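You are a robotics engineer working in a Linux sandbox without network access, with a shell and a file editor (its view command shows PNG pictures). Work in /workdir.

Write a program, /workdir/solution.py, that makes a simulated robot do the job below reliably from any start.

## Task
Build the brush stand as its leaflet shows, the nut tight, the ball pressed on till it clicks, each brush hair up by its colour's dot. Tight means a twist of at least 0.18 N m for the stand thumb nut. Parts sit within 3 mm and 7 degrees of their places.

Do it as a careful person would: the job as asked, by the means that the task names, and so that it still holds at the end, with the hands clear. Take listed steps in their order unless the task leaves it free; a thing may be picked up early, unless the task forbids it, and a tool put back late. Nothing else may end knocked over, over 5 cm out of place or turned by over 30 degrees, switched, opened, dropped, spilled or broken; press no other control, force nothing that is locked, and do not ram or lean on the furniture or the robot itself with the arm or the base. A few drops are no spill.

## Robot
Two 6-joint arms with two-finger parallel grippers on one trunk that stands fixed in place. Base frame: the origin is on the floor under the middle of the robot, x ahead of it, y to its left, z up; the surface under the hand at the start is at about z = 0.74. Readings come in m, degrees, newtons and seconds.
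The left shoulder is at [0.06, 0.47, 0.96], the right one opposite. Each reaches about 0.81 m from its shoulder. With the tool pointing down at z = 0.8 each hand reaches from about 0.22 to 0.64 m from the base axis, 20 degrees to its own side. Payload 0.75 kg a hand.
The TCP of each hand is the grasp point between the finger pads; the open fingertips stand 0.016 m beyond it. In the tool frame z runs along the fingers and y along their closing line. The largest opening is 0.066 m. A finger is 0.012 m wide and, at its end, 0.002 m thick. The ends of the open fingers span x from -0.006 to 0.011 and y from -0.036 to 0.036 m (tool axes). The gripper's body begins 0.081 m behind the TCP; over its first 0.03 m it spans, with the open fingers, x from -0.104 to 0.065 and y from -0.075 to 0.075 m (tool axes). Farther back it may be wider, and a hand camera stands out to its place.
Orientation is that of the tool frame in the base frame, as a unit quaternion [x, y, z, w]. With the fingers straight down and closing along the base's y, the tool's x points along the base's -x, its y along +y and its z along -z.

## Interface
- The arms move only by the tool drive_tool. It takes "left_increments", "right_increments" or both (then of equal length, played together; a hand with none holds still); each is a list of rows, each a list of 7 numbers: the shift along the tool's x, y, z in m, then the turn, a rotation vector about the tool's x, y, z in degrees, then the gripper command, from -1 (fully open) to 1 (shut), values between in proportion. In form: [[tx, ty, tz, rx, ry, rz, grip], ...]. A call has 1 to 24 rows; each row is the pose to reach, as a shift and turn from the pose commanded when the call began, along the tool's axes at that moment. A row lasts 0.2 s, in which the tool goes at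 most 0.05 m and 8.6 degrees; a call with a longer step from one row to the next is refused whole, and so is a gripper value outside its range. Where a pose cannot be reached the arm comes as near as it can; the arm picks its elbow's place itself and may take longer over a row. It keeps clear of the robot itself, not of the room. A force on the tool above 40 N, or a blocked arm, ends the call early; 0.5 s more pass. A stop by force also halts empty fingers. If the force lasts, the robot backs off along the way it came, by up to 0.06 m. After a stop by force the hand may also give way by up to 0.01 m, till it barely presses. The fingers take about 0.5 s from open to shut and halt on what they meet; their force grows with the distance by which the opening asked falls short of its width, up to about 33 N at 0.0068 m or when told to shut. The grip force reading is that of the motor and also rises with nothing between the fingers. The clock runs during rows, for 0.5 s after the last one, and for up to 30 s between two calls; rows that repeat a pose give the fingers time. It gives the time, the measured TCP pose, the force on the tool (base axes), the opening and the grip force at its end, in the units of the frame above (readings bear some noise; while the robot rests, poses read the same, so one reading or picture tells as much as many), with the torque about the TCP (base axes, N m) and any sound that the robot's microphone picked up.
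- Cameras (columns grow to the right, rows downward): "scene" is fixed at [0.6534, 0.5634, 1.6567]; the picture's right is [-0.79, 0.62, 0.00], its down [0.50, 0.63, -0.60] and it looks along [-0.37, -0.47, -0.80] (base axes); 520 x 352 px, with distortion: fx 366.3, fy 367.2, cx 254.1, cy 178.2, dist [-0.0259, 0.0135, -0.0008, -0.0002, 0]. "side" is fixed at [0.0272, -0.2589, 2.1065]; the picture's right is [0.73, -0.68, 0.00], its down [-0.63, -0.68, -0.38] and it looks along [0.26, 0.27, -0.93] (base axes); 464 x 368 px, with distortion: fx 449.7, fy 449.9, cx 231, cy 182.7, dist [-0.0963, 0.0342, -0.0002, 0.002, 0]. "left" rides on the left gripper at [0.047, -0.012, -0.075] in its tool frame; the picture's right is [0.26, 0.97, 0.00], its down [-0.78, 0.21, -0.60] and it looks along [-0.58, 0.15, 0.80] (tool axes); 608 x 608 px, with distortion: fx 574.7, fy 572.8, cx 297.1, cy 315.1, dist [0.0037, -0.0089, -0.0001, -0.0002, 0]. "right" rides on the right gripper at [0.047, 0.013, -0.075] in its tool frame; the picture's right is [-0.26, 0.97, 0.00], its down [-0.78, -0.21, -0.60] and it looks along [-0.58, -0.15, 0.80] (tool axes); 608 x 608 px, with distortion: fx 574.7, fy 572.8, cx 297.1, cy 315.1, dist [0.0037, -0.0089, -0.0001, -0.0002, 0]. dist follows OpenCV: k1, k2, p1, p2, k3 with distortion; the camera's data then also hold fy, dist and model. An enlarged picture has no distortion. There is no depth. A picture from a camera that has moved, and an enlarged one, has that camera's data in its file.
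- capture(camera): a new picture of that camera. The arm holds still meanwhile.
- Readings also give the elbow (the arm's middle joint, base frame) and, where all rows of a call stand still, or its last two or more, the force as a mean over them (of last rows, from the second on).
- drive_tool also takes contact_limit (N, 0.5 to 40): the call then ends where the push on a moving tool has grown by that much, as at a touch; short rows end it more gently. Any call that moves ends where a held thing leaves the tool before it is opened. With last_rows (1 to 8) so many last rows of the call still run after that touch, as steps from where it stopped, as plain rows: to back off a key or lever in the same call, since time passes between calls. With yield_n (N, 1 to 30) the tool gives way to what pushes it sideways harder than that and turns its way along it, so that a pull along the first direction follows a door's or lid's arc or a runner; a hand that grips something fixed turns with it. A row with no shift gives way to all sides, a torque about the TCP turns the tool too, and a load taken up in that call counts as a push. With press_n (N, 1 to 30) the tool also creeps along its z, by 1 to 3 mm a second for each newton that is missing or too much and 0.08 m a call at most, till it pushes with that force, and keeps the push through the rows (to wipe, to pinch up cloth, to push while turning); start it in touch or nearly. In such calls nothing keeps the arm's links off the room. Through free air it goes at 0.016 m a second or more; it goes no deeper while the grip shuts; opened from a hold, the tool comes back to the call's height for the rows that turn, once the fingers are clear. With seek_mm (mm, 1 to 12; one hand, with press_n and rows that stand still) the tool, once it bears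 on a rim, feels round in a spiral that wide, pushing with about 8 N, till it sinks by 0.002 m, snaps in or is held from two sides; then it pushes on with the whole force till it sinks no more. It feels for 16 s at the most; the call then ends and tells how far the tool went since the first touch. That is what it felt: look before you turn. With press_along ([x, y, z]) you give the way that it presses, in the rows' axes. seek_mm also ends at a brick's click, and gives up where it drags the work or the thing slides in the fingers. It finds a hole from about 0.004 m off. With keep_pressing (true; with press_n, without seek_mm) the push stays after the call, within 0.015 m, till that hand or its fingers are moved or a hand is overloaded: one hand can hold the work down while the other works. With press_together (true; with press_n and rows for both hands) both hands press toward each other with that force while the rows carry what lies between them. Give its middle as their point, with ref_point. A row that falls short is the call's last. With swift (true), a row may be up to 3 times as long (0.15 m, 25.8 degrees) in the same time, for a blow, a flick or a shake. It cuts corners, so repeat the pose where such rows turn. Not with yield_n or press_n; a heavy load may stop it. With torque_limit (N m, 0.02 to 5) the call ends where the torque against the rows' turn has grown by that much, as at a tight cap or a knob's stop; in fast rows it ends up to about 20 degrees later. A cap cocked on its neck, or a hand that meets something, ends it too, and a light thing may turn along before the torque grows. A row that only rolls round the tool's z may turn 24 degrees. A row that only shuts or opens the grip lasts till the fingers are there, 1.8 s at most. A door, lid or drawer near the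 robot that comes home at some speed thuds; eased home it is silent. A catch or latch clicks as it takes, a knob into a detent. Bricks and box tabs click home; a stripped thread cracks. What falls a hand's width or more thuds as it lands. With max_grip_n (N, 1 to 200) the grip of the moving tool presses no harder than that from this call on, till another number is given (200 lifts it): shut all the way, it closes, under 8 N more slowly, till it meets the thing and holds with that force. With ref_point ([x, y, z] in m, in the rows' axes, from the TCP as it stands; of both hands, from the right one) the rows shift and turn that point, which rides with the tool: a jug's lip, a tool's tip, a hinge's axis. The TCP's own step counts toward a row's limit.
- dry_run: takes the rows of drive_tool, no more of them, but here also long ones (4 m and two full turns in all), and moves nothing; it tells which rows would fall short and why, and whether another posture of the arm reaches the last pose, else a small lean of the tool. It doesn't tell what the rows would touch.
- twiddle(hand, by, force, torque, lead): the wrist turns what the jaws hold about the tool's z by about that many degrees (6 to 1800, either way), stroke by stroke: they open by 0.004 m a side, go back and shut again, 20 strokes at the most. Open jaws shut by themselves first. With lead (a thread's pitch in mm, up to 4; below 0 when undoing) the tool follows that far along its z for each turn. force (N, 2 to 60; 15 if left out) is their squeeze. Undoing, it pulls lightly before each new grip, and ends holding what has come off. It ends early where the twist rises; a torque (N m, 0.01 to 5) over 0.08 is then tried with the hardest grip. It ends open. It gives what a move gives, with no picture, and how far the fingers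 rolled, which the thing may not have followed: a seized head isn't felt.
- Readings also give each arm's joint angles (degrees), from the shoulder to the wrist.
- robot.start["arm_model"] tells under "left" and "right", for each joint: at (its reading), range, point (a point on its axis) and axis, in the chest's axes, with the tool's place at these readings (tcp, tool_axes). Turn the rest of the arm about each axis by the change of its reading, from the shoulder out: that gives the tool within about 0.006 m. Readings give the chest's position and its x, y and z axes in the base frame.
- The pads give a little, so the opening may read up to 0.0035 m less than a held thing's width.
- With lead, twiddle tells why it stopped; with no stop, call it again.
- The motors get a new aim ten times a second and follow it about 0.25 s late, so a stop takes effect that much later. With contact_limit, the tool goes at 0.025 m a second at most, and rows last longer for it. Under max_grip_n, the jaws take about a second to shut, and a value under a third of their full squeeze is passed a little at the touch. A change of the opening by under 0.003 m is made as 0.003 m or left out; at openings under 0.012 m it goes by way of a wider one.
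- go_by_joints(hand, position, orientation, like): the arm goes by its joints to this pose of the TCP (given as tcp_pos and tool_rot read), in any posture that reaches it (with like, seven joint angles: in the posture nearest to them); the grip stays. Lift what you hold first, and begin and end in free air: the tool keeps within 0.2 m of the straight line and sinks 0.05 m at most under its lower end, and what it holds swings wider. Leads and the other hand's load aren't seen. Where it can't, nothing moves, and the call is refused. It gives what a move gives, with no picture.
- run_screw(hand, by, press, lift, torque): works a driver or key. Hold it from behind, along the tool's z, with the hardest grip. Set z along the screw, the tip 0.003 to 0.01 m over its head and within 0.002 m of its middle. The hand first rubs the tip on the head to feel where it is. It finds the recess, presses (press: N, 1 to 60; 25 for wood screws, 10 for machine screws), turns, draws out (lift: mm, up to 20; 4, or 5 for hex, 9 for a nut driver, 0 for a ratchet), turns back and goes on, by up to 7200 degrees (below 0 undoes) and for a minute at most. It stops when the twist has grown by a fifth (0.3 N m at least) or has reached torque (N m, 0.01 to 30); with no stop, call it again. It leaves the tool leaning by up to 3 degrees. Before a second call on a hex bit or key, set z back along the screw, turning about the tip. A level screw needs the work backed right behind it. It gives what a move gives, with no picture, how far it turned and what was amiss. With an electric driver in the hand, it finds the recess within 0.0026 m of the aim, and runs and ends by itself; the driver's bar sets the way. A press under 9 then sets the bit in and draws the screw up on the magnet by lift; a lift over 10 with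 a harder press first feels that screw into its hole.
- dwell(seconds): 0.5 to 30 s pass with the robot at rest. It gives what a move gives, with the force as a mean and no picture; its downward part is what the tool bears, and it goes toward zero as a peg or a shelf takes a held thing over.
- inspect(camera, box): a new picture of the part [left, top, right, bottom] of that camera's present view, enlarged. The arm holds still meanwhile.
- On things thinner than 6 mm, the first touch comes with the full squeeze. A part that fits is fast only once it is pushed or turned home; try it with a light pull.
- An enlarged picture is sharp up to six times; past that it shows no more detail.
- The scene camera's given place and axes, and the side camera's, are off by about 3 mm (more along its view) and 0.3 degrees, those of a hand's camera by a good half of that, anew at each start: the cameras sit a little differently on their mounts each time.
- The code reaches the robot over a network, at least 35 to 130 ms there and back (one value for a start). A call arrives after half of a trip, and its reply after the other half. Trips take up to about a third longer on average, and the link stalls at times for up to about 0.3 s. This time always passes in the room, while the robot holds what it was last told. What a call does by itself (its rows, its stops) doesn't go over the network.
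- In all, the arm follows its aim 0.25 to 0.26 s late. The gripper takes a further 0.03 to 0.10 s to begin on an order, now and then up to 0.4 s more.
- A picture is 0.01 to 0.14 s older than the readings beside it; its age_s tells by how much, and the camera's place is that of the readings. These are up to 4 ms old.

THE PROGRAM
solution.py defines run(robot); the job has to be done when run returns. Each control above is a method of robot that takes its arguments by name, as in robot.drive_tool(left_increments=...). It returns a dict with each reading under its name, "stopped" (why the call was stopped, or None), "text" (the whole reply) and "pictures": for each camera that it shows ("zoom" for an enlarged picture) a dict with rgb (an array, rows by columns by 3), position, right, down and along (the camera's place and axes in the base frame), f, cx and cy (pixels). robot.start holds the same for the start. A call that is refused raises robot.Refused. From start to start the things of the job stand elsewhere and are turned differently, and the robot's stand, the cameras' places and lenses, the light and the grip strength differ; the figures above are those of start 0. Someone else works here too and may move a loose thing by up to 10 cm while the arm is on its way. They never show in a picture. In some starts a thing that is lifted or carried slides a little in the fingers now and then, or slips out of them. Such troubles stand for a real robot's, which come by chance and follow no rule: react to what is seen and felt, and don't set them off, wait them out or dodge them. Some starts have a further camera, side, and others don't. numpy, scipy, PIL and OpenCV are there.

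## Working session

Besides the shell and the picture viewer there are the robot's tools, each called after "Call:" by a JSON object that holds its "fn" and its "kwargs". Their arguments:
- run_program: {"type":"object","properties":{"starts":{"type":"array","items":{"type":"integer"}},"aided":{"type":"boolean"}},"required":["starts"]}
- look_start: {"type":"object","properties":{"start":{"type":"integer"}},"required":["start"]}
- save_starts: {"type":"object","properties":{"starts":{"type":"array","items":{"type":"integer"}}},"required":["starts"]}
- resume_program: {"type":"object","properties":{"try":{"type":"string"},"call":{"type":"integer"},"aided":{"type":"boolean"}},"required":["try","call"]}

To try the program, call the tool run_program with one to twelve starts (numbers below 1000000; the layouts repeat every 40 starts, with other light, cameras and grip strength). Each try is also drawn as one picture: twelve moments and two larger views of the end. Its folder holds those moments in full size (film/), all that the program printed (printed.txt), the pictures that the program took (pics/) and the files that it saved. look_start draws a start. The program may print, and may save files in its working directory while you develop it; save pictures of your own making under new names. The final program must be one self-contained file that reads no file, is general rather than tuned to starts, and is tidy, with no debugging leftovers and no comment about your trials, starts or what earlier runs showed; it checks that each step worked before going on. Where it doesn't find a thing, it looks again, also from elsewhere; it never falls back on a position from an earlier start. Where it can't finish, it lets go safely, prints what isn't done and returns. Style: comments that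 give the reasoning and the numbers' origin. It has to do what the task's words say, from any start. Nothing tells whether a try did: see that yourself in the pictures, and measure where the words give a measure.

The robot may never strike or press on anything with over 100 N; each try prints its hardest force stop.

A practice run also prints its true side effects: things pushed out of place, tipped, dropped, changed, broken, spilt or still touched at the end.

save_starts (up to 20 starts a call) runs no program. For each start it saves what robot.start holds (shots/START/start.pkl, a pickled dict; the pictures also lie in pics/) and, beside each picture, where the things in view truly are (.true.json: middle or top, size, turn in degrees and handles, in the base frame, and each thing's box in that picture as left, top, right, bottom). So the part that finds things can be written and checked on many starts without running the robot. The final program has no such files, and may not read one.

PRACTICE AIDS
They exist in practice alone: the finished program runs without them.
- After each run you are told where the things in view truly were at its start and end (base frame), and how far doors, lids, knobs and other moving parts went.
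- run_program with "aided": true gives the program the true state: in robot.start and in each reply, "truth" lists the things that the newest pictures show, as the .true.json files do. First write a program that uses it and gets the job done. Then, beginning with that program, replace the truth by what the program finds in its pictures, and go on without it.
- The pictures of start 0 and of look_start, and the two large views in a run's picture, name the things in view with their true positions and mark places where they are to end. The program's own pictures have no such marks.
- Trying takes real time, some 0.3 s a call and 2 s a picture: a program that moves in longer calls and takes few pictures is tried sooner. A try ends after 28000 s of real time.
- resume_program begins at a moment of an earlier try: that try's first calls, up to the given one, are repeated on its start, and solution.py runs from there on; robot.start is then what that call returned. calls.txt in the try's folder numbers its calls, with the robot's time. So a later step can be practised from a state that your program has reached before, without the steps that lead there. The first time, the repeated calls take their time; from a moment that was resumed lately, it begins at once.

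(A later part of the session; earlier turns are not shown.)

```bash
cd /workdir && cat src/d_vision.py src/e_arm.py
```

```text
# ---------------------------------------------------------------------------
# Pictures, and fitting shapes to their edges
# ---------------------------------------------------------------------------

def camera_pose(picture):
    axes = np.c_[picture["right"], picture["down"], picture["along"]]
    return pose(Rotation.from_matrix(axes).as_matrix(), picture["position"])


def finger_corners(opening, sense, height):
    """The corners of one finger's cross-section at this height along the tool's z.

    The tip is centred 2.7 mm off the TCP and the finger flares by 0.3 mm per
    mm behind it, as its outline in the hand cameras shows.
    """
    back = FINGER_TIP - height
    half = 5.6 * MM + 0.3 * back
    inner, outer = opening / 2 + 0.02 * back, opening / 2 + 2.7 * MM + 0.31 * back
    return np.array([(FINGER_MIDDLE + x, sense * y, height)
                     for x, y in ((-half, inner), (half, inner), (half, outer), (-half, outer))])


class View:
    """A hand camera's picture with its calibrated pose.

    The lens distorts by about a tenth of a pixel, so it is taken as a pinhole.
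    """

    def __init__(self, picture, arm):
        self.rgb = np.ascontiguousarray(picture["rgb"], np.uint8)
        self.focal = np.array([picture["f"], picture.get("fy") or picture["f"]])
        self.centre = np.array([picture["cx"], picture["cy"]])
        self.arm, self.joints, self.opening = arm, arm.joints, arm.opening
        self.reported = camera_pose(picture) @ inverse(arm.mount)
        self.grains, self.tones = {}, None
        self.relocate()

    def relocate(self):
        """Take up the arm's latest calibration and blank out its fingers."""
        self.frame = self.arm.corrected(self.reported, self.joints) @ self.arm.true_mount
        self.eye = self.frame[:3, 3]
        self.free = np.zeros(self.rgb.shape[:2], np.uint8)
        self.free[4:-4, 4:-4] = 1
        self.blank_fingers(self.frame @ inverse(self.arm.true_mount), self.opening)

    def blank_fingers(self, tool, opening):
        band = int(2 * self.arm.mount_doubt * self.scale(tool[:3, 3])) + 1
        for sense in (-1, 1):
            corners = np.vstack([finger_corners(opening, sense, z) for z in (FINGER_TIP, -55 * MM)])
            hull = cv2.convexHull(self.pixels(apply(tool, corners)).astype(np.int32))
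            cv2.fillPoly(self.free, [hull], 0)
            cv2.polylines(self.free, [hull], True, 0, min(band, 100))

    def pixels(self, points):
        local = (points - self.eye) @ self.frame[:3, :3]
        return self.centre + self.focal * local[..., :2] / np.maximum(local[..., 2:], 1e-3)

    def rays(self, pixels):
        flat = (np.asarray(pixels, float) - self.centre) / self.focal
        return unit(np.concatenate([flat, np.ones_like(flat[..., :1])], -1) @ self.frame[:3, :3].T)

    def at_height(self, pixels, height):
        rays = self.rays(pixels)
        return self.eye + rays * (height - self.eye[2]) / np.minimum(rays[..., 2:], -1e-3)

    def scale(self, point):
        """Pixels per metre at this point."""
        return self.focal[0] / max(float((point - self.eye) @ self.frame[:3, 2]), 1e-3)

    def shows(self, pixels):
        return self.at(self.free, pixels) > 0

    def sees(self, points, others):
        """Which points are in the picture and not hidden by those other things."""
        shown = self.shows(self.pixels(points))
        rays = unit(points - self.eye)
        for other in others:
            towards = other.middle - self.eye
            if ((rays @ towards) ** 2 > towards @ towards - other.shape.size ** 2).any():
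                back = inverse(other.frame)
                shown &= ~other.shape.hides(apply(back, points), apply(back, self.eye))
        return shown

    def colours(self, pixels):
        return sample(self.rgb, pixels)

    def balance(self, board):
        """Take out colour cast and exposure, with the board as a grey card: its commonest colour."""
        pixels = self.pixels(apply(board, grid(BOARD_SIDES, 20 * MM).reshape(-1, 3)))
        colours = self.colours(pixels[self.shows(pixels)])
        alike = cdist(colours, colours) < 22
        if len(colours) > 60 and alike.sum(1).max() > 0.35 * len(colours):
            self.arm.gains = BOARD_GREY / np.maximum(colours[alike[alike.sum(1).argmax()]].mean(0), 1)
        self.tones = hsv(cv2.blur(self.rgb, (3, 3)) * np.float32(self.arm.gains))

    def painted(self, paint, pixels=None):
        """Whether the balanced picture shows this paint, at these pixels or at all of them."""
        hue, saturation, value = np.moveaxis(self.tones if pixels is None else self.at(self.tones, pixels), -1, 0)
        middle, spread, palest, fullest, darkest, brightest = PAINTS[paint]
        return ((abs(wrap(hue - middle, 360)) <= spread) & (palest <= saturation) & (saturation <= fullest)
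                & (darkest <= value) & (value <= brightest))

    def at(self, image, pixels):
        limit = np.array(image.shape[1::-1]) - 1
        column, row = np.moveaxis(np.clip(pixels + 0.5, 0, limit).astype(int), -1, 0)
        return image[row, column]

    def edge_directions(self, shrink):
        """At each pixel of the shrunk picture, twice its edge's angle as a complex number up to 1 long."""
        if shrink not in self.grains:
            small, free = (cv2.resize(image.astype(np.float32), None, fx=1 / shrink, fy=1 / shrink,
                                      interpolation=cv2.INTER_AREA) for image in (self.rgb, self.free))
            slopes = (cv2.Sobel(small, -1, 1, 0) + 1j * cv2.Sobel(small, -1, 0, 1)) / 8
            # Faint and strong edges count alike, once well above the grain.
            field = (slopes ** 2).sum(2) / ((abs(slopes) ** 2).sum(2) + 6.0 ** 2) * (free > 0.9)
            self.grains[shrink] = gaussian_filter(field.astype(np.complex64), 0.7)
        return self.grains[shrink]

    def outline(self, shape, frame, others=()):
        """The shape's visible edge points: in space, in the picture, and their normals there."""
        points, tangents, shown = shape.outline(apply(inverse(frame), self.eye))
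        points, tangents = apply(frame, points[shown]), tangents[shown] @ frame[:3, :3].T
        pixels = self.pixels(points)
        shown = self.sees(points, others)
        along = unit(self.pixels(points + 0.1 * MM * tangents) - pixels)
        return points[shown], pixels[shown], np.c_[-along[shown, 1], along[shown, 0]]


def hsv(rgb):
    """Hue in degrees, saturation and value from 0 to 1, for colours in the last axis."""
    rgb = np.asarray(rgb, np.float32)
    return cv2.cvtColor(rgb.reshape(1, -1, 3) / 255, cv2.COLOR_RGB2HSV).reshape(rgb.shape)


def sample(image, pixels):
    """The image's values between its pixels."""
    limit = np.array(image.shape[1::-1]) - 1.001
    pixels = np.clip(pixels, 0, limit)
    whole = pixels.astype(int)
    x, y = whole[..., 0], whole[..., 1]
    u, v = (pixels - whole)[..., :1], (pixels - whole)[..., 1:]
    return ((image[y, x] * (1 - u) + image[y, x + 1] * u) * (1 - v)
            + (image[y + 1, x] * (1 - u) + image[y + 1, x + 1] * u) * v)


def edge_offsets(view, pixels, normals, reach):
    """How far along its normal each point finds an edge, and how clear that is (0 to 1)."""
    steps = np.arange(-reach - 2, reach + 3)
    across = pixels[:, None] + steps[:, None] * normals[:, None]
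    tangents = np.c_[normals[:, 1], -normals[:, 0]][:, None]
    profile = sum(view.colours(across + shift * tangents) for shift in (-1.3, 0, 1.3)) / 3
    slope = np.linalg.norm(profile[:, 2:] - profile[:, :-2], axis=2) / 2
    before, here, after = slope[:, :-2], slope[:, 1:-1], slope[:, 2:]
    # Grain makes slopes of up to about 2 levels a pixel; a ripple beside a
    # far stronger edge is the camera's sharpening.
    peak = (here >= before) & (here > after) & (here > 2.0) & view.shows(across[:, 2:-2])
    peak &= here > 0.35 * cv2.dilate(slope, np.ones((1, 7)))[:, 1:-1]
    clearness = peak * here / (here + 6.0)
    best = np.argmax(clearness * np.exp(-0.5 * (steps[2:-2] / (0.8 * reach)) ** 2), axis=1)
    before, here, after, clearness = (a[np.arange(len(best)), best] for a in (before, here, after, clearness))
    return best - reach + 0.5 * (after - before) / np.maximum(2 * here - before - after, 1e-6), clearness


def match(shape, frame, view, reach, others=(), normal=None):
    """Slide a guess by up to reach to where its outline best matches the picture: (score, frame).

    It slides in the plane with this normal, or else across the line of sight.
    """
    middle = apply(frame, shape.middle)
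    _, pixels, normals = view.outline(shape, frame, others)
    # About 25 pixels to the radius forgive a guess that is a few per cent or degrees out.
    shrink = max(1, round(view.scale(middle) * min(max(shape.radius, 10 * MM), 22 * MM) / 25))
    field = view.edge_directions(shrink)
    steps = int(min(reach * view.scale(middle) / shrink, 70)) + 1
    scores = np.zeros((2 * steps + 1,) * 2)
    padded = np.pad(field, steps + 1)
    for (x, y), phase in zip(((pixels + 0.5) / shrink).astype(int) + 1, (normals[:, 0] - 1j * normals[:, 1]) ** 2):
        scores += (padded[y:y + 2 * steps + 1, x:x + 2 * steps + 1] * phase).real
    offset = (np.array(np.unravel_index(scores.argmax(), scores.shape)[::-1]) - steps) * shrink
    ray = view.rays(view.pixels(middle) + offset)
    normal = ray if normal is None else normal
    moved = view.eye + ray * ((middle - view.eye) @ normal) / (ray @ normal)
    return scores.max() / max(len(pixels), 40), shifted(frame, moved - middle)


class Fit:
    """A shape's pose fitted to the edges in one or more views.

    doubt is the guess's standard deviation: three shifts and three turns
    along the given axes, about the given pivot in the shape. support tells
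    what share of the visible outline lies on an edge.

    Each view may show the shape shifted a little; slips are the shifts to begin
    with. Along the line of sight that is because the radius is known only to
    0.15 mm. Across it, the readings are good to 0.2 mm, and the calibration to
    0.4 mm more for each 0.1 m that a camera is away from the middle of all.
    """

    def __init__(self, shape, guess, views, doubt, others=(), axes=None, pivot=None, reach=6, slips=0):
        pivot = shape.middle if pivot is None else pivot
        spin = np.kron(np.eye(2), np.eye(3) if axes is None else axes)
        sights = np.array([apply(guess, shape.middle) - view.eye for view in views])
        slips, slack = slips + 0 * sights, 0.2 * MM + 0.004 * norm(sights.std(0))
        prior = block_diag(spin @ np.diag(np.asarray(doubt, float) ** -2) @ spin.T,
                           *(np.linalg.inv(slack ** 2 * np.eye(3) + np.outer(depth, depth)) for depth in sights * 0.15 * MM / shape.radius))
        start = here = guess @ pose(position=pivot)
        for width in (reach, reach, 0.7 * reach, 0.5 * reach, 0.35 * reach, 2, 2, 2):
            width = max(2, round(width))
            slopes, offsets, clearness = zip(*(self.measure(shape, shifted(here, slip), pivot, view, others, width)
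                                               for view, slip in zip(views, slips)))
            slopes = np.c_[np.vstack(slopes), block_diag(*(slope[:, :3] for slope in slopes))]
            offsets, clearness = np.concatenate(offsets), np.concatenate(clearness)
            moved, step = np.r_[difference(here, start), slips.ravel()], np.zeros(len(prior))
            for tolerance in (0.7 * width, 0.45 * width, 0.3 * width):
                misses = offsets - slopes @ step
                # An edge point is good to about half a pixel.
                weights = clearness / (1 + (misses / tolerance) ** 2) ** 2 / 0.5 ** 2
                information = slopes.T @ (slopes * weights[:, None]) + prior
                step = np.linalg.solve(information, slopes.T @ (weights * offsets) - prior @ moved)
            here, slips = nudged(here, step[:6]), slips + step[6:].reshape(-1, 3)
        self.frame, self.covariance = here @ pose(position=-pivot), np.linalg.inv(information)[:6, :6]
        self.count, self.slip = len(offsets), np.linalg.norm(np.cross(slips, unit(sights)), axis=1).max() / slack
        self.hits = float((np.minimum(2 * clearness, 1) * (abs(offsets - slopes @ step) < 1.0)).sum())
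        self.support = self.hits / max(self.count, 20)

    @staticmethod
    def measure(shape, here, pivot, view, others, width):
        """For each point of the outline: how its offset changes with the pose, that offset, and its clearness."""
        points, pixels, normals = view.outline(shape, here @ pose(position=-pivot), others)
        if not len(points):
            return np.zeros((0, 6)), np.zeros(0), np.zeros(0)
        depth = (points - view.eye) @ view.frame[:3, 2]
        local = np.c_[normals * view.focal, -(normals * (pixels - view.centre)).sum(1)] / depth[:, None]
        slope = local @ view.frame[:3, :3].T
        offsets, clearness = edge_offsets(view, pixels, normals, width)
        return np.c_[slope, np.cross(points - here[:3, 3], slope)], np.where(clearness > 0, offsets, 0), clearness


# ---------------------------------------------------------------------------
# One arm: where it truly is, and moving it there without touching anything
# ---------------------------------------------------------------------------

# How far the readings may be out, as standard deviations: six joint zeros, the
# shoulder's place (3) and lean (2), the camera's place (3) and turn (3) on the hand.
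ERROR_SIZES = np.r_[[0.4 * DEG] * 3, [2 * DEG] * 3, [4 * MM] * 3, [0.5 * DEG] * 2, [1.5 * MM] * 3, [0.15 * DEG] * 3]
# A joint rests off its command by a sag per N m of weight, and stops short of
# it by a friction band (both from commands against readings in free air).
SAG = np.array([0, 0.165, 0.1, 0.75, 0.3, 0.7]) * DEG
BAND = np.array([0.08, 0.3, 0.3, 0.16, 0.19, 0.18]) * DEG
BAND_PER_LOAD = np.array([0, 0.065, 0.03, 0, 0, 0]) * DEG


class Trouble(Exception):
    """A step did not work; it may be tried again."""


@functools.lru_cache(maxsize=None)
def hand_balls(opening_mm, sign):
    """The hand as balls (x, y, z, radius) in the tool's frame, from pictures of it by the other hand."""
    balls = [(x, y, -86, 17) for x in (-11, 7) for y in range(-64, 65, 16)]
    balls += [(0, 0, -115, 36), (0, 0, -150, 32), (0, 0, -180, 32), (0, 0, -205, 32)]
    balls += [(-38, 0, -114, 15), (-68, 0, -120, 28), (-90, 0, -112, 28)]
    balls += [(35, -8 * sign, -90, 9), (54, -13 * sign, -82, 14)]
    balls += [(x, sense * (opening_mm / 2 + 14), -64, 14) for x in (-13, 3, 19) for sense in (-1, 1)]
    balls = list(np.array(balls) * MM)
    for sense, height in itertools.product((-1, 1), (16, 13, 9, 5, 0, -5, -11, -17, -24, -31, -39, -47, -55)):
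        corners = finger_corners(opening_mm * MM, sense, height * MM)
        for start, end in zip(corners, np.roll(corners, 1, axis=0)):
            count = math.ceil(norm(end - start) / (7 * MM))
            balls += [(*point, 0) for point in np.linspace(start, end, count, endpoint=False)]
    return np.array(balls)


def gap(balls, things):
    """The least distance from these balls to those things."""
    least = 1.0
    for thing in things:
        local = (balls[:, :3] - thing.frame[:3, 3]) @ thing.frame[:3, :3]
        near = ((local - thing.shape.middle) ** 2).sum(1) < (thing.shape.size + balls[:, 3] + min(least, 0.03)) ** 2
        if near.any():
            least = min(least, (thing.shape.distance(local[near]) - balls[near, 3]).min())
    return least


class Arm:
    def __init__(self, robot, side, obstacles):
        self.robot, self.side, self.obstacles = robot, side, obstacles
        self.sign = 1 if side == "left" else -1
        self.senses = np.array([-self.sign, 1, 1, -self.sign, 1, -self.sign])
        start = robot.start
        self.shoulder = np.round(np.add(start["chest position"], start["arm_model"][side]["point"][1]), 3)
        self.set_errors(np.zeros(len(ERROR_SIZES)))
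        self.heard_snap = False
        self.read(start)
        self.mount = inverse(self.reported) @ camera_pose(start["pictures"][side])
        self.mount_doubt = 4 * MM
        self.gains = np.ones(3)
        self.other = None
        self.grip = -1.0
        self.load, self.in_hand = None, None
        self.command, self.aim, self.trend = self.joints, self.joints, np.zeros(6)
        self.command_known = False

    # -- where the arm is

    def read(self, reply):
        self.reported = pose(Rotation.from_quat(reply[f"{self.side}_tool_rot"]).as_matrix(),
                             reply[f"{self.side}_tcp_pos"])
        self.joints = np.delete(reply[f"{self.side}_joint angles"], 2) * DEG * self.senses
        self.opening = reply[f"{self.side}_grip_width"]
        self.twist = reply[f"{self.side}_moment"][2]
        self.heard_snap |= "snap" in str(reply.get("heard"))

    def set_errors(self, errors):
        self.errors = errors
        self.base = pose(turn([*errors[9:11], 0]), self.shoulder + errors[6:9])

    def nominal(self, joints):
        return shifted(links(joints)[0], self.shoulder)

    def forward(self, joints):
        return self.base @ links(joints + self.errors[:6])[0]

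    def corrected(self, reported, joints):
        """The true pose for a reported one; the pose reading is finer than the joints'."""
        return self.forward(joints) @ inverse(self.nominal(joints)) @ reported

    @property
    def tool(self):
        return self.corrected(self.reported, self.joints)

    @property
    def true_mount(self):
        return nudged(self.mount, self.errors[11:])

    # -- planning

    def solutions(self, tool):
        return [joints - self.errors[:6] for joints in postures(inverse(self.base) @ tool)]

    def reach(self, tool, near=None):
        """The posture for a pose, nearest to near or else least twisted; None if there is none."""
        near = np.zeros(6) if near is None else near
        return min(self.solutions(tool), key=lambda joints: abs(joints - near).sum(), default=None)

    def straight(self, joints, goal, step=5 * MM):
        """Postures along the straight way from these joints to a pose; None if the arm can't follow it."""
        start = self.forward(joints)
        move = difference(goal, start)
        count = max(1, math.ceil(max(norm(move[:3]), 0.1 * norm(move[3:])) / step))
        path = [joints]
        for k in range(1, count + 1):
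            path.append(self.reach(nudged(start, move * k / count), path[-1]))
            # A jump means that the wrist flips or passes its straight, singular posture.
            if path[-1] is None or abs(path[-1] - path[-2]).max() > 4 * DEG + 1.2 * DEG * step / MM:
                return None
        return path[1:]

    def arc(self, joints, centre, angle):
        """Postures that turn the tool about the upright through centre, as far as the arm can follow."""
        start, path = self.forward(joints), [joints]
        for part in np.linspace(0, angle, math.ceil(abs(angle) / (6 * DEG)) + 1)[1:]:
            step = self.straight(path[-1], pose(about_z(part), centre) @ shifted(start, -centre), 15 * MM)
            if step is None:
                break
            path += step
        return path[1:]

    def looking(self, target, distance, azimuth, tilt, roll=0.0, row=-0.22):
        """The pose that shows the target in the upper part of the picture, clear of the fingers."""
        rotation = tool_axes(azimuth, tilt, roll)
        return pose(rotation, target - rotation @ apply(self.mount, distance * unit(np.array([0, row, 1.0]))))

    def balls(self, joints, opening=None, carried=None):
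        """Arm, hand and what it carries (a shape and its pose in the hand) as balls in the room."""
        tool, elbow, wrist, _ = links(joints + self.errors[:6])
        hand = hand_balls(round((self.opening if opening is None else opening) / MM), self.sign)
        if carried:
            hand = np.vstack([hand, np.pad(apply(carried[1], carried[0].skin), ((0, 0), (0, 1)))])
        limbs = np.vstack([np.linspace(0 * elbow, elbow, 6), np.linspace(elbow, wrist, 10)])
        points = apply(self.base, np.vstack([apply(tool, hand[:, :3]), limbs]))
        return np.c_[points, np.r_[hand[:, 3], [0.045] * 6, [0.032] * 10]]

    def bulk(self, joints):
        return Thing(f"{self.side} arm", Cluster(self.balls(joints, carried=self.carried)), np.eye(4))

    def surroundings(self):
        """All that the arm must keep off, the other arm included."""
        return self.obstacles() + [self.other.bulk(self.other.joints)]

    @property
    def carried(self):
        return (self.load.shape, self.in_hand) if self.load else None

    def route(self, goal):
        """Corners of a free way to a posture: direct, or with the shoulder raised, or by chance corners."""
        things, start = self.surroundings(), self.joints

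        def room(joints):
            return gap(self.balls(joints, carried=self.carried), things)

        ends = [(self.forward(joints), room(joints)) for joints in (start, goal)]

        @functools.lru_cache(maxsize=None)
        def free(a, b):
            a, b = np.array(a), np.array(b)
            count = 2 + int(abs(b - a) @ (0.6, 0.6, 0.45, 0.2, 0.22, 0.12) / 0.015)
            for joints in np.linspace(a, b, count)[np.argsort(np.arange(count) % 5, kind="stable")]:
                # Lagging joints stray by a centimetre, so keep 2 cm, but less where an end is that tight.
                tool = self.forward(joints)
                need = min(0.02, *(there - MM + 0.15 * norm(tool[:3, 3] - end[:3, 3]) for end, there in ends))
                if room(joints) < need:
                    return False
            return True

        lifts = [np.array(lift) * DEG for lift in ((0, 0, 0, 0, 0, 0), (0, -7, 0, 0, 0, 0), (0, -14, 8, 0, 0, 0),
                                                   (0, -22, 4, 0, 0, 0), (0, -38, 18, 0, 0, 0))]
        ways = [[start + lifts[a], goal + lifts[b]] for a, b in sorted(itertools.product(range(5), repeat=2), key=sum)]
        chance = np.random.default_rng(0)
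        for early, late in ways * 8:
            ways.append([early, (early + late) / 2 + lifts[2] + chance.normal(0, 20 * DEG, 6), late])
        for way in ways:
            corners = sparing_wrist([start, *(np.clip(joints, LOWEST, HIGHEST) for joints in way), goal])
            if all(free(tuple(a), tuple(b)) for a, b in zip(corners, corners[1:])):
                return corners[1:]
        raise Trouble(f"no free way for the {self.side} arm")

    # -- moving

    def jump(self, goal):
        """Go to a near posture by the joints. Unlike rows, this needs no knowledge of the last command."""
        joints = goal - SAG * gravity_torques(goal)
        tool = self.nominal(joints)
        self.check(joints, self.robot.go_by_joints(
            hand=self.side, position=tool[:3, 3].tolist(), orientation=Rotation.from_matrix(tool[:3, :3]).as_quat().tolist(),
            like=np.insert(joints * self.senses / DEG, 2, 0).tolist()))
        self.aim, self.command_known = goal, True

    def check(self, command, reply):
        """Take in a move's reply. If it stopped, fell short or took another posture, the command is unknown."""
        self.read(reply)
        self.command = command
        if reply["stopped"] or "out of reach" in reply["text"] or abs(self.joints - command).max() > 20 * DEG:
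            self.command, self.aim, self.command_known = self.joints, self.joints, False
            raise Trouble(reply["stopped"] or f"the {self.side} arm did not get there")

    def follow(self, path, pace=1.0, rest=2, push=0.0, **options):
        """Drive through these postures, leading each joint by its sag and friction.

        push is a force with which the fingertips are to bear down.
        """
        commands = [self.command]
        for joints in path:
            step = joints - self.aim
            self.trend = np.where(abs(step) > 0.02 * DEG, np.sign(step), self.trend)
            self.aim = joints
            load = gravity_torques(joints, push)
            goal = joints - SAG * load + self.trend * (BAND + BAND_PER_LOAD * abs(load))
            commands += self.rows_between(commands[-1], goal, pace)
        self.send(commands[1:] + commands[-1:] * rest, **options)

    def rows_between(self, start, goal, pace):
        """A joint move cut into rows that keep under a row's 0.05 m and 8.6 degrees."""
        count = 1
        while True:
            rows = np.linspace(start, goal, count + 1)
            poses = [self.nominal(joints) for joints in rows]
            steps = np.linalg.norm(np.reshape([difference(a, b) for a, b in zip(poses, poses[1:])], (-1, 2, 3)), axis=2)
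            excess = max(*steps.max(0) / (0.04, 8 * DEG), abs(goal - start).max() / count / (14 * DEG)) / pace
            if excess <= 1:
                return list(rows[1:])
            count = math.ceil(count * excess)

    def send(self, commands, **options):
        for begin in range(0, len(commands), 24):
            batch = commands[begin:begin + 24]
            back = inverse(self.nominal(self.command))
            steps = [back @ self.nominal(joints) for joints in batch]
            rows = [[*step[:3, 3].tolist(), *(turn_vector(step) / DEG).tolist(), self.grip] for step in steps]
            self.check(batch[-1], self.robot.drive_tool(**{f"{self.side}_increments": rows}, **options))

    def travel(self, goal):
        """Go to a posture through free air. Rows can't bend the wrist through straight, so that is left to a jump."""
        if not self.command_known:
            self.jump(self.joints)
        if not np.allclose(goal, self.aim):
            for _, (corner, *rest) in itertools.groupby(self.route(goal), key=lambda joints: joints[4] > 0):
                if corner[4] * self.aim[4] < 0:
                    self.jump(corner)
                self.follow([corner, *rest], pace=0.8)

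    def slide(self, goal, step=5 * MM, **options):
        """Go straight to a pose, a step to a row."""
        path = self.straight(self.aim, goal, step)
        if path is None:
            raise Trouble(f"the {self.side} arm can't go straight there")
        self.follow(path, **options)

    @property
    def aimed(self):
        return self.forward(self.aim)

    def move_to(self, goal, step=5 * MM, **options):
        """Slide to a pose, allowing for the amount by which the tool now misses its aim."""
        self.slide(nudged(goal, difference(self.aimed, self.tool)), step, **options)

    def move_by(self, shift, step=5 * MM, **options):
        self.slide(shifted(self.aimed, shift), step, **options)

    def home_in(self, goal, tolerance):
        """Bring the load to a pose from above.

        Each arrival scatters by half a millimetre, and friction spoils small corrections.
        So it arrives anew, always from the same side, until one arrival is good.
        """
        aim = goal @ inverse(self.in_hand)
        run_up = 12 * MM * Z + 4 * MM * np.cross(Z, unit(goal[:3, 3] - self.shoulder))
        for attempt in range(1, 11):
            self.slide(shifted(aim, run_up), 7 * MM, rest=0)
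            self.slide(aim, 3 * MM, rest=0)
            here = self.tool @ self.in_hand
            miss = difference(goal, here)
            if max(norm(miss[:2]) / tolerance, abs(miss[2]) / (2.5 * MM), norm(miss[3:]) / (1.5 * DEG)) < 0.4 + 0.07 * attempt:
                return
            aim = nudged(here, miss * max(1 / attempt, 0.4)) @ inverse(here) @ aim

    def wiggle(self, radius):
        """Once round a small level circle, which frees the joints' friction and a part on a chamfer."""
        ring = [shifted(self.aimed, shift) for shift in circle(0 * Z, radius, 8)[0]]
        self.follow([joints for goal in ring if (joints := self.reach(goal, self.aim)) is not None] + [self.aim])

    def park(self):
        """Draw back in front of the own shoulder, out of the other arm's way."""
        self.travel(self.reach(pose(tool_axes(0, 0), self.shoulder + (0.2, 0, 0.12))))

    def open(self, width=WIDEST):
        grip = float(max(1 - 2 * width / WIDEST, -1))
        if grip != self.grip:
            self.grip = grip
            self.send([self.command] * 2)

    def shut(self):
        self.grip = 1.0
        self.send([self.command] * 4)

    def holds(self, part):
        """Whether the shut fingers stand as wide as the part; their pads give by up to 3.5 mm."""
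        return self.grip == 1 and -4.5 * MM < self.opening - part.width < 1.5 * MM

    # -- looking

    def look(self):
        return View(self.robot.capture(camera=self.side)["pictures"][self.side], self)

    def look_closely(self, point, radius):
        """An enlarged picture of a ball of this radius about the point."""
        picture = self.robot.start["pictures"][self.side]
        width = picture["rgb"].shape[1]
        local = apply(inverse(self.tool @ self.true_mount), point)
        scale = picture["f"] / max(local[2], 0.02)
        # Six times is as much as the camera resolves.
        half = int(np.clip(radius * scale, width / 12, width / 2))
        x, y = np.clip(local[:2] * scale + (picture["cx"], picture["cy"]), half, width - half).astype(int).tolist()
        reply = self.robot.inspect(camera=self.side, box=[x - half, y - half, x + half, y + half])
        return View(reply["pictures"]["zoom"], self)
```

```bash
cd /workdir && cat src/f_kit.py src/h_planning.py
```

```text
# ---------------------------------------------------------------------------
# The kit. Sizes are in mm, measured in enlarged pictures from several sides.
# ---------------------------------------------------------------------------

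TABLE = 0.740
MAT = TABLE + 12 * MM
TIGHT = 0.18
ROD_TOP = 146 * MM
POST_SHOULDER = 115 * MM
HOLE_RING = 40 * MM
# The sockets' floor is 3 mm above the underside of their disc, which sits at 44 mm.
SOCKET_FLOOR = 47 * MM
BOARD_SIDES = (0.32, 0.80)
BOARD_GREY = np.array([128.0, 135.0, 133.0])
# The leaflet is an A3 tent card whose face leans back by 35 degrees.
LEAFLET_SIDES = (0.297, 0.42)
LEAFLET_LEAN = 35 * DEG

# The dots, anticlockwise from above as on the leaflet.
COLOURS = ("white", "black", "purple", "blue", "green", "yellow", "orange", "red")
# A paint is: hue and its spread (degrees), least and most saturation, least and most value.
PAINTS = {
    "white": (0, 180, 0.0, 0.14, 0.64, 2.0),
    "black": (0, 180, 0.0, 0.50, 0.0, 0.33),
    "purple": (270, 22, 0.35, 1.0, 0.15, 2.0),
    "blue": (222, 22, 0.40, 1.0, 0.15, 2.0),
    "green": (125, 30, 0.35, 1.0, 0.15, 2.0),
    "yellow": (52, 11, 0.58, 1.0, 0.35, 2.0),
    "orange": (26, 12, 0.66, 1.0, 0.45, 2.0),
    "red": (0, 12, 0.50, 1.0, 0.28, 2.0),
    "brown": (22, 11, 0.22, 0.64, 0.12, 0.62),
    "brass": (45, 14, 0.45, 1.0, 0.20, 2.0),
    "wood": (48, 26, 0.16, 0.60, 0.45, 2.0),
    "grey": (0, 180, 0.0, 0.16, 0.3, 2.0),
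}


class Part(Thing):
    """A loose part.

    width is its diameter where it is gripped, and floor the height in it down
    to which the fingertips go. slants are the angles between the fingers and
    its axis at which it can be fitted, best first. rests are the leans of its
    axis at which it comes to rest. drop is how far above its seat it is let go.
    A reversible part fits either way up, and a keyed one has a square hole.
    """

    def __init__(self, name, shape, paint, width, floor, slants, rests=(0,), drop=0, reversible=False, keyed=False):
        super().__init__(name, shape, paint=paint)
        self.width, self.floor, self.drop = width * MM, floor * MM, drop * MM
        self.slants, self.rests = slants, np.array(rests) * DEG
        self.reversible, self.keyed = reversible, keyed
        self.coat = shape.skin
        self.seat = None
        self.guesses = []
        self.fitted = False
        self.doubtful = not self.slender

    def either_way(self):
        """Its pose and, if it is reversible, the same with the other end taken as its top."""
        return [self.frame] + [self.frame @ pose(about_y(math.pi), self.shape.height * Z)] * self.reversible


def foot_shape():
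    # The white dot is a mere outline and the rim is rounded, so neither gives a clear edge.
    dots = station_circles(65 * MM, 14.2 * MM, 6.9 * MM, 24)[1:]
    post = [line(a, b, 24) for a, b in zip(square(5 * MM, 14 * MM), square(5 * MM, POST_SHOULDER))]
    return Turned([(0, 0), (76, 0), (76, 14), (4.9, 14), (4.9, 115), (2.9, 118), (2.9, 145), (2, 146), (0, 146)],
                  dots + post, slice(5, None))


def hubbed(rim, height, marks=()):
    """A dish or disc round the hub that they all have, with its square hole."""
    profile = [(5, 0), *rim, (12.5, rim[-1][1]), (12.5, height), (5, height)]
    return Turned(profile, square_edges(5.25 * MM, height * MM) + list(marks), slice(1, -1))


def tube(outer, inner, height):
    return Turned([(inner, 0), (outer, 0), (outer, height), (inner, height)])


def ball_shape():
    """It is turned in six bands, and can rest on each; its hole is in the flat one."""
    marks = [circle(0 * Z, 7 * MM, 30), circle(0 * Z, 4.3 * MM, 20), circle(1.2 * MM * Z, 3.2 * MM, 20)]
    shape = Turned([(0, 9), (3.2, 9), (3.2, 1.2), (4.3, 0), (7, 0), (10.5, 4), (12, 10), (10.5, 16), (6.5, 20.5), (0, 22)],
                   marks, smooth=True)
    shape.middle = 10 * MM * Z
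    return shape


def brush_shape(ferrule):
    """All handles swell alike over their length, which ends where the ferrule begins."""
    handle = [(radius, share * ferrule) for radius, share in
              ((2.2, 0.003), (3.25, 0.25), (4.4, 0.5), (4.8, 0.62), (5.0, 0.76), (4.85, 0.86), (4.45, 0.93), (3.8, 1))]
    return Turned([(0, 0), *handle, (3.7, 175), (0, 190)], [circle(ferrule * MM * Z, 3.8 * MM, 20)], slice(0, 9), rims=False)


def furniture():
    """The table, and the robot's own deck with the 25 mm by which the robot keeps clear of it."""
    return [Thing("table", Slab((1.0, 1.6, 0.1)), pose(position=(0.7, 0, TABLE - 0.05)), close=True),
            Thing("deck", Block((0.4, 1.3, 0.1)), pose(position=(-0.01, 0, 0.808)))]


def board_fixtures(board):
    """The board, given the middle of its top, and what is fixed on it."""
    blocks = [("far rack", (30, 210, 35), (30, -256)), ("near rack", (30, 210, 35), (-60, -256)),
              ("washer's rest", (32, 7, 8), (-110, 45)), ("peg", (14, 14, 12), (45, 135))]
    things = [Thing(name, Block(np.array(sides) * MM), board @ pose(position=np.r_[place, sides[2] / 2] * MM), paint="wood")
              for name, sides, place in blocks]
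    return things + [Thing("board", Slab((*BOARD_SIDES, 0.04)), shifted(board, -0.02 * Z), close=True)]


def rack_holes(board):
    return apply(board, [(x * MM, (-256 + 55 * k) * MM, 0) for x in (30, -60) for k in (-1.5, -0.5, 0.5, 1.5)])


def stack_parts():
    """What goes on the post, in the leaflet's order, each seated on the one before."""
    nut = Turned([(3.35, 0), (7.5, 0), (7.5, 5), (13, 5), (13, 13), (12, 14), (3.35, 14)])
    parts = [
        Part("drip dish", hubbed([(54, 0), (56, 8), (53.5, 8), (51, 3)], 16),
             "white", 25, 5.5, (50, 55, 45), keyed=True),
        Part("short sleeve", tube(11.5, 7.55, 14), "black", 23, 3, (48, 55, 42), (0, 90, 35), reversible=True),
        Part("socket disc", hubbed([(50, 0), (50, 11)], 23, station_circles(HOLE_RING, 11 * MM, 5.15 * MM)),
             "wood", 25, 13.5, (32, 25, 40, 50), keyed=True),
        Part("long sleeve", tube(11.5, 7.55, 34), "black", 23, 16, (25, 15, 35, 45, 55), (0, 90, 35), reversible=True),
        Part("guide disc", hubbed([(50, 0), (50, 5.2), (49.3, 6)], 18, station_circles(HOLE_RING, 6 * MM, 5.7 * MM)),
             "brown", 25, 8.5, (25, 15, 35, 45, 55), keyed=True),
        Part("washer", tube(11, 3.5, 3), "red", 22, -1, (10, 18, 26, 35), drop=2.2, reversible=True),
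        Part("thumb nut", nut, "brass", 26, 2, (18, 26, 35, 45), (0, 42, 90, 180), drop=5.6),
        Part("ball", ball_shape(), "brown", 24, 3, (10, 18, 26, 35, 45), (0, 49, 76, 104, 132, 167), drop=2),
    ]
    height = 14 * MM
    for part in parts:
        part.seat = pose(position=height * Z)
        height += part.shape.height
    # The ball does not reach the nut, for its hole is only 9 mm deep.
    parts[-1].seat = pose(position=(ROD_TOP - 9 * MM) * Z)
    return parts


def brush_parts():
    ferrules = dict(white=137, black=134.5, purple=142, blue=145.5, green=139.5, yellow=144, orange=148, red=151.5)
    brushes = [Part(f"{colour} brush", brush_shape(ferrules[colour]), colour, 10, 108, (45, 35, 55, 65, 78, 88),
                    (0, 89), drop=2) for colour in COLOURS]
    for index, brush in enumerate(brushes):
        brush.seat = pose(position=station(index, HOLE_RING, SOCKET_FLOOR))
        brush.coat = brush.coat[brush.coat[:, 2] < (ferrules[COLOURS[index]] + 1) * MM]
    return brushes


# ---------------------------------------------------------------------------
# Choosing an arm and a grip that suit both ends of a move
# ---------------------------------------------------------------------------

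# The pads pinch a part's axis 6 mm behind the fingertips.
PINCH = 6 * MM
# From this far back along the fingers the camera sees a part above the fingertips.
BACK_OFF = 45 * MM

# slant is the angle in degrees between the fingers and the part's axis, and floor the
# height in the part of the fingertips' lower corner. In a shallow grip that corner
# stays 1.3 mm inside the part's outline, so that one lying flat can be taken.
# Only the ball can be held with a roll, the pads not square to its axis.
Grip = collections.namedtuple("Grip", "slant floor shallow roll", defaults=[0])


@functools.lru_cache(maxsize=50000)
def holding(part, azimuth, grip):
    """The tool's pose in the frame of a part that it holds from this azimuth."""
    sine, cosine = abs(math.sin(grip.slant * DEG)), abs(math.cos(grip.slant * DEG))
    depth, floor = PINCH, grip.floor
    if grip.shallow and part.slender:
        depth = (np.interp(floor, *part.shape.profile.T[::-1]) - 1.3 * MM - 5.6 * MM * cosine) / max(sine, 0.5)
    elif grip.shallow and abs(grip.slant) < 70:
        floor = max(floor, 1.3 * MM)
    pinch = pose(tool_axes(azimuth * DEG, grip.slant * DEG, grip.roll * DEG), (floor + depth * cosine + 5.6 * MM * sine) * Z)
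    return pinch @ pose(position=(-FINGER_MIDDLE, 0, depth - FINGER_TIP))


def grip_of(in_hand):
    """The azimuth and grip nearest to how a part sits in the hand."""
    tool = inverse(in_hand)
    sense = 1 if np.cross(tool[:3, 2], tool[:3, 1])[2] > 0 else -1
    if abs(tool[2, 1]) < 0.15:
        azimuth, roll = heading(tool[:, 1]) - math.pi / 2, 0
    else:
        azimuth, roll = heading(sense * tool[:, 2]), math.atan(-tool[2, 1] / tool[2, 0])
    slant = math.atan2(tool[:3, 2] @ level(azimuth), -tool[2, 2])
    height = apply(tool, (FINGER_MIDDLE, 0, FINGER_TIP - PINCH))[2]
    floor = height - PINCH * abs(math.cos(slant)) - 5.6 * MM * abs(math.sin(slant))
    return azimuth / DEG, Grip(slant / DEG, floor, True, roll / DEG)


def behind(tool, distance):
    return tool @ pose(position=-distance * Z)


def strain(path):
    """How unfit postures are for fine work: near full stretch, wrist nearly straight, or much twisted."""
    path = np.array(path)
    return (max(0, 3 - path[:, 2].min() / (20 * DEG)) + max(0, 2.5 - abs(path[:, 4]).min() / (10 * DEG))
            + 0.15 * abs(path[:, 3]).max() + 0.1 * abs(path[:, 5]).max())


class Stance:
    """A posture that holds a part at rest, with the ways from there upward and back along the fingers."""

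    def __init__(self, arm, part, frame, azimuth, grip, joints, lift, things):
        self.arm, self.part, self.frame, self.azimuth, self.grip = arm, part, frame, azimuth, grip
        self.hold, self.joints, self.lift, self.things = holding(part, azimuth, grip), joints, lift, things
        self.strain = strain([joints])
        self.above = self.behind = self.opening = None

    def crowding(self):
        """The cost of these ways, with the best opening of the fingers; infinite if there is no room.

        It is worked out only when asked for, and sets the ways' ends and the opening.
        """
        arm, tool = self.arm, self.frame @ self.hold
        # In a shallow grip the fingertips are meant to touch the ground.
        margin = -0.8 * MM if self.grip.shallow else 1 * MM
        if gap(arm.balls(self.joints, self.part.width), self.things) < margin:
            return math.inf
        up, back = (arm.straight(self.joints, goal, 15 * MM) for goal in (shifted(tool, self.lift * Z), behind(tool, BACK_OFF)))
        if not (up and back):
            return math.inf
        self.above, self.behind, path = up[-1], back[-1], [self.joints, *back, *up]
        close = [thing for thing in self.things if thing.close] + [Thing("itself", self.part.shape, self.frame)]
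        strangers = [thing for thing in self.things if not thing.close]
        least = math.inf
        for play, cost in ((14 * MM, 0), (7 * MM, 0.7)):
            room = 12 * MM
            for joints in path:
                balls = arm.balls(joints, self.part.width + play)
                room = min(room, gap(balls, strangers)) if gap(balls, close) > margin else -1
                if room < margin + 1 * MM:
                    break
            else:
                if (cost := cost + 3 * (1 - room / (12 * MM))) < least:
                    least, self.opening = cost, self.part.width + play
            if least <= 0.7:
                break
        return least + strain(path) - self.strain

    def needs(self, part, frame):
        """Whether the arm needs the room that a part would take in this pose."""
        things = [Thing(part.name, part.shape, frame)]
        return any(gap(self.arm.balls(joints, self.opening), things) < 12 * MM for joints in (self.joints, self.above, self.behind))


def headroom(part, frame, things):
    """How far above this pose a part is clear, by 3 mm, of the post or hole that it stands on or in."""
    tops = ground(frame[:3, 3] + grid((18 * MM, 18 * MM), 3 * MM), things)[..., 2]
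    return max(tops.max() - apply(frame, part.shape.skin)[:, 2].min(), 0) + 3 * MM


def stances(arms, part, frames, grips):
    """All stances within reach for a part in one of these poses, the fingers level or pointing down."""
    found, things = [], [thing for thing in arms[0].obstacles() if thing is not part]
    for frame in frames:
        lift = max(headroom(part, frame, things) + 14 * MM, 30 * MM)
        for grip, azimuth in itertools.product(grips, range(0, 360, 10)):
            tool = frame @ holding(part, azimuth, grip)
            if tool[2, 2] < 0.05:
                found += [Stance(arm, part, frame, azimuth, grip, joints, lift, things)
                          for arm in arms for joints in arm.solutions(tool)]
    return found


def best_move(starts, ends):
    """The best two stances, one of each, that have the same grip; None if there are none."""
    pairs, alike = [], collections.defaultdict(list)
    for end in ends:
        alike[end.arm, end.grip].append(end)
    for start in starts:
        for end in alike[start.arm, start.grip]:
            if not start.part.keyed or (start.azimuth - end.azimuth) % 90 == 0:
                effort = 0.5 * start.strain + end.strain + 0.1 * abs(start.joints - end.joints).sum()
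                pairs.append((effort + 0.03 * abs(end.grip.slant - end.part.slants[0]), start, end))
    least, best = math.inf, None
    for cost, start, end in sorted(pairs, key=first):
        if cost < least and cost + end.crowding < least and cost + end.crowding + start.crowding < least:
            least, best = cost + end.crowding + start.crowding, (start, end)
    return best


def vantage(arm, points, screens, wish, avoid=()):
    """A posture from which the camera sees these points past the screens.

    wish gives the cost of a direction of view, and avoid is room to be left free.
    """
    target, options, things = np.mean(points, axis=0), [], [*arm.surroundings(), *avoid]
    for distance, azimuth, tilt in itertools.product((0.17, 0.22, 0.28, 0.36), range(-75, 76, 15), (-15, 0, 15, 30, 42)):
        tool = arm.looking(target, distance, heading(target - arm.shoulder) + azimuth * DEG, tilt * DEG)
        if (joints := arm.reach(tool)) is not None:
            eye = (tool @ arm.mount)[:3, 3]
            options.append((wish(unit(target - eye)) + 3 * distance + 0.05 * abs(joints - arm.joints).sum(), joints, eye))
    least, best = math.inf, None
    for cost, joints, eye in sorted(options, key=first):
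        if cost < least:
            sights = [np.pad(np.linspace(point, eye, 60)[4:], ((0, 0), (0, 1))) for point in points]
            cost += 3 * np.mean([gap(sight, screens) < 2 * MM for sight in sights])
            if cost < least and gap(arm.balls(joints), things) > 20 * MM:
                least, best = cost, joints
    if best is None:
        raise Trouble(f"the {arm.side} arm has nowhere to look from")
    return best
```

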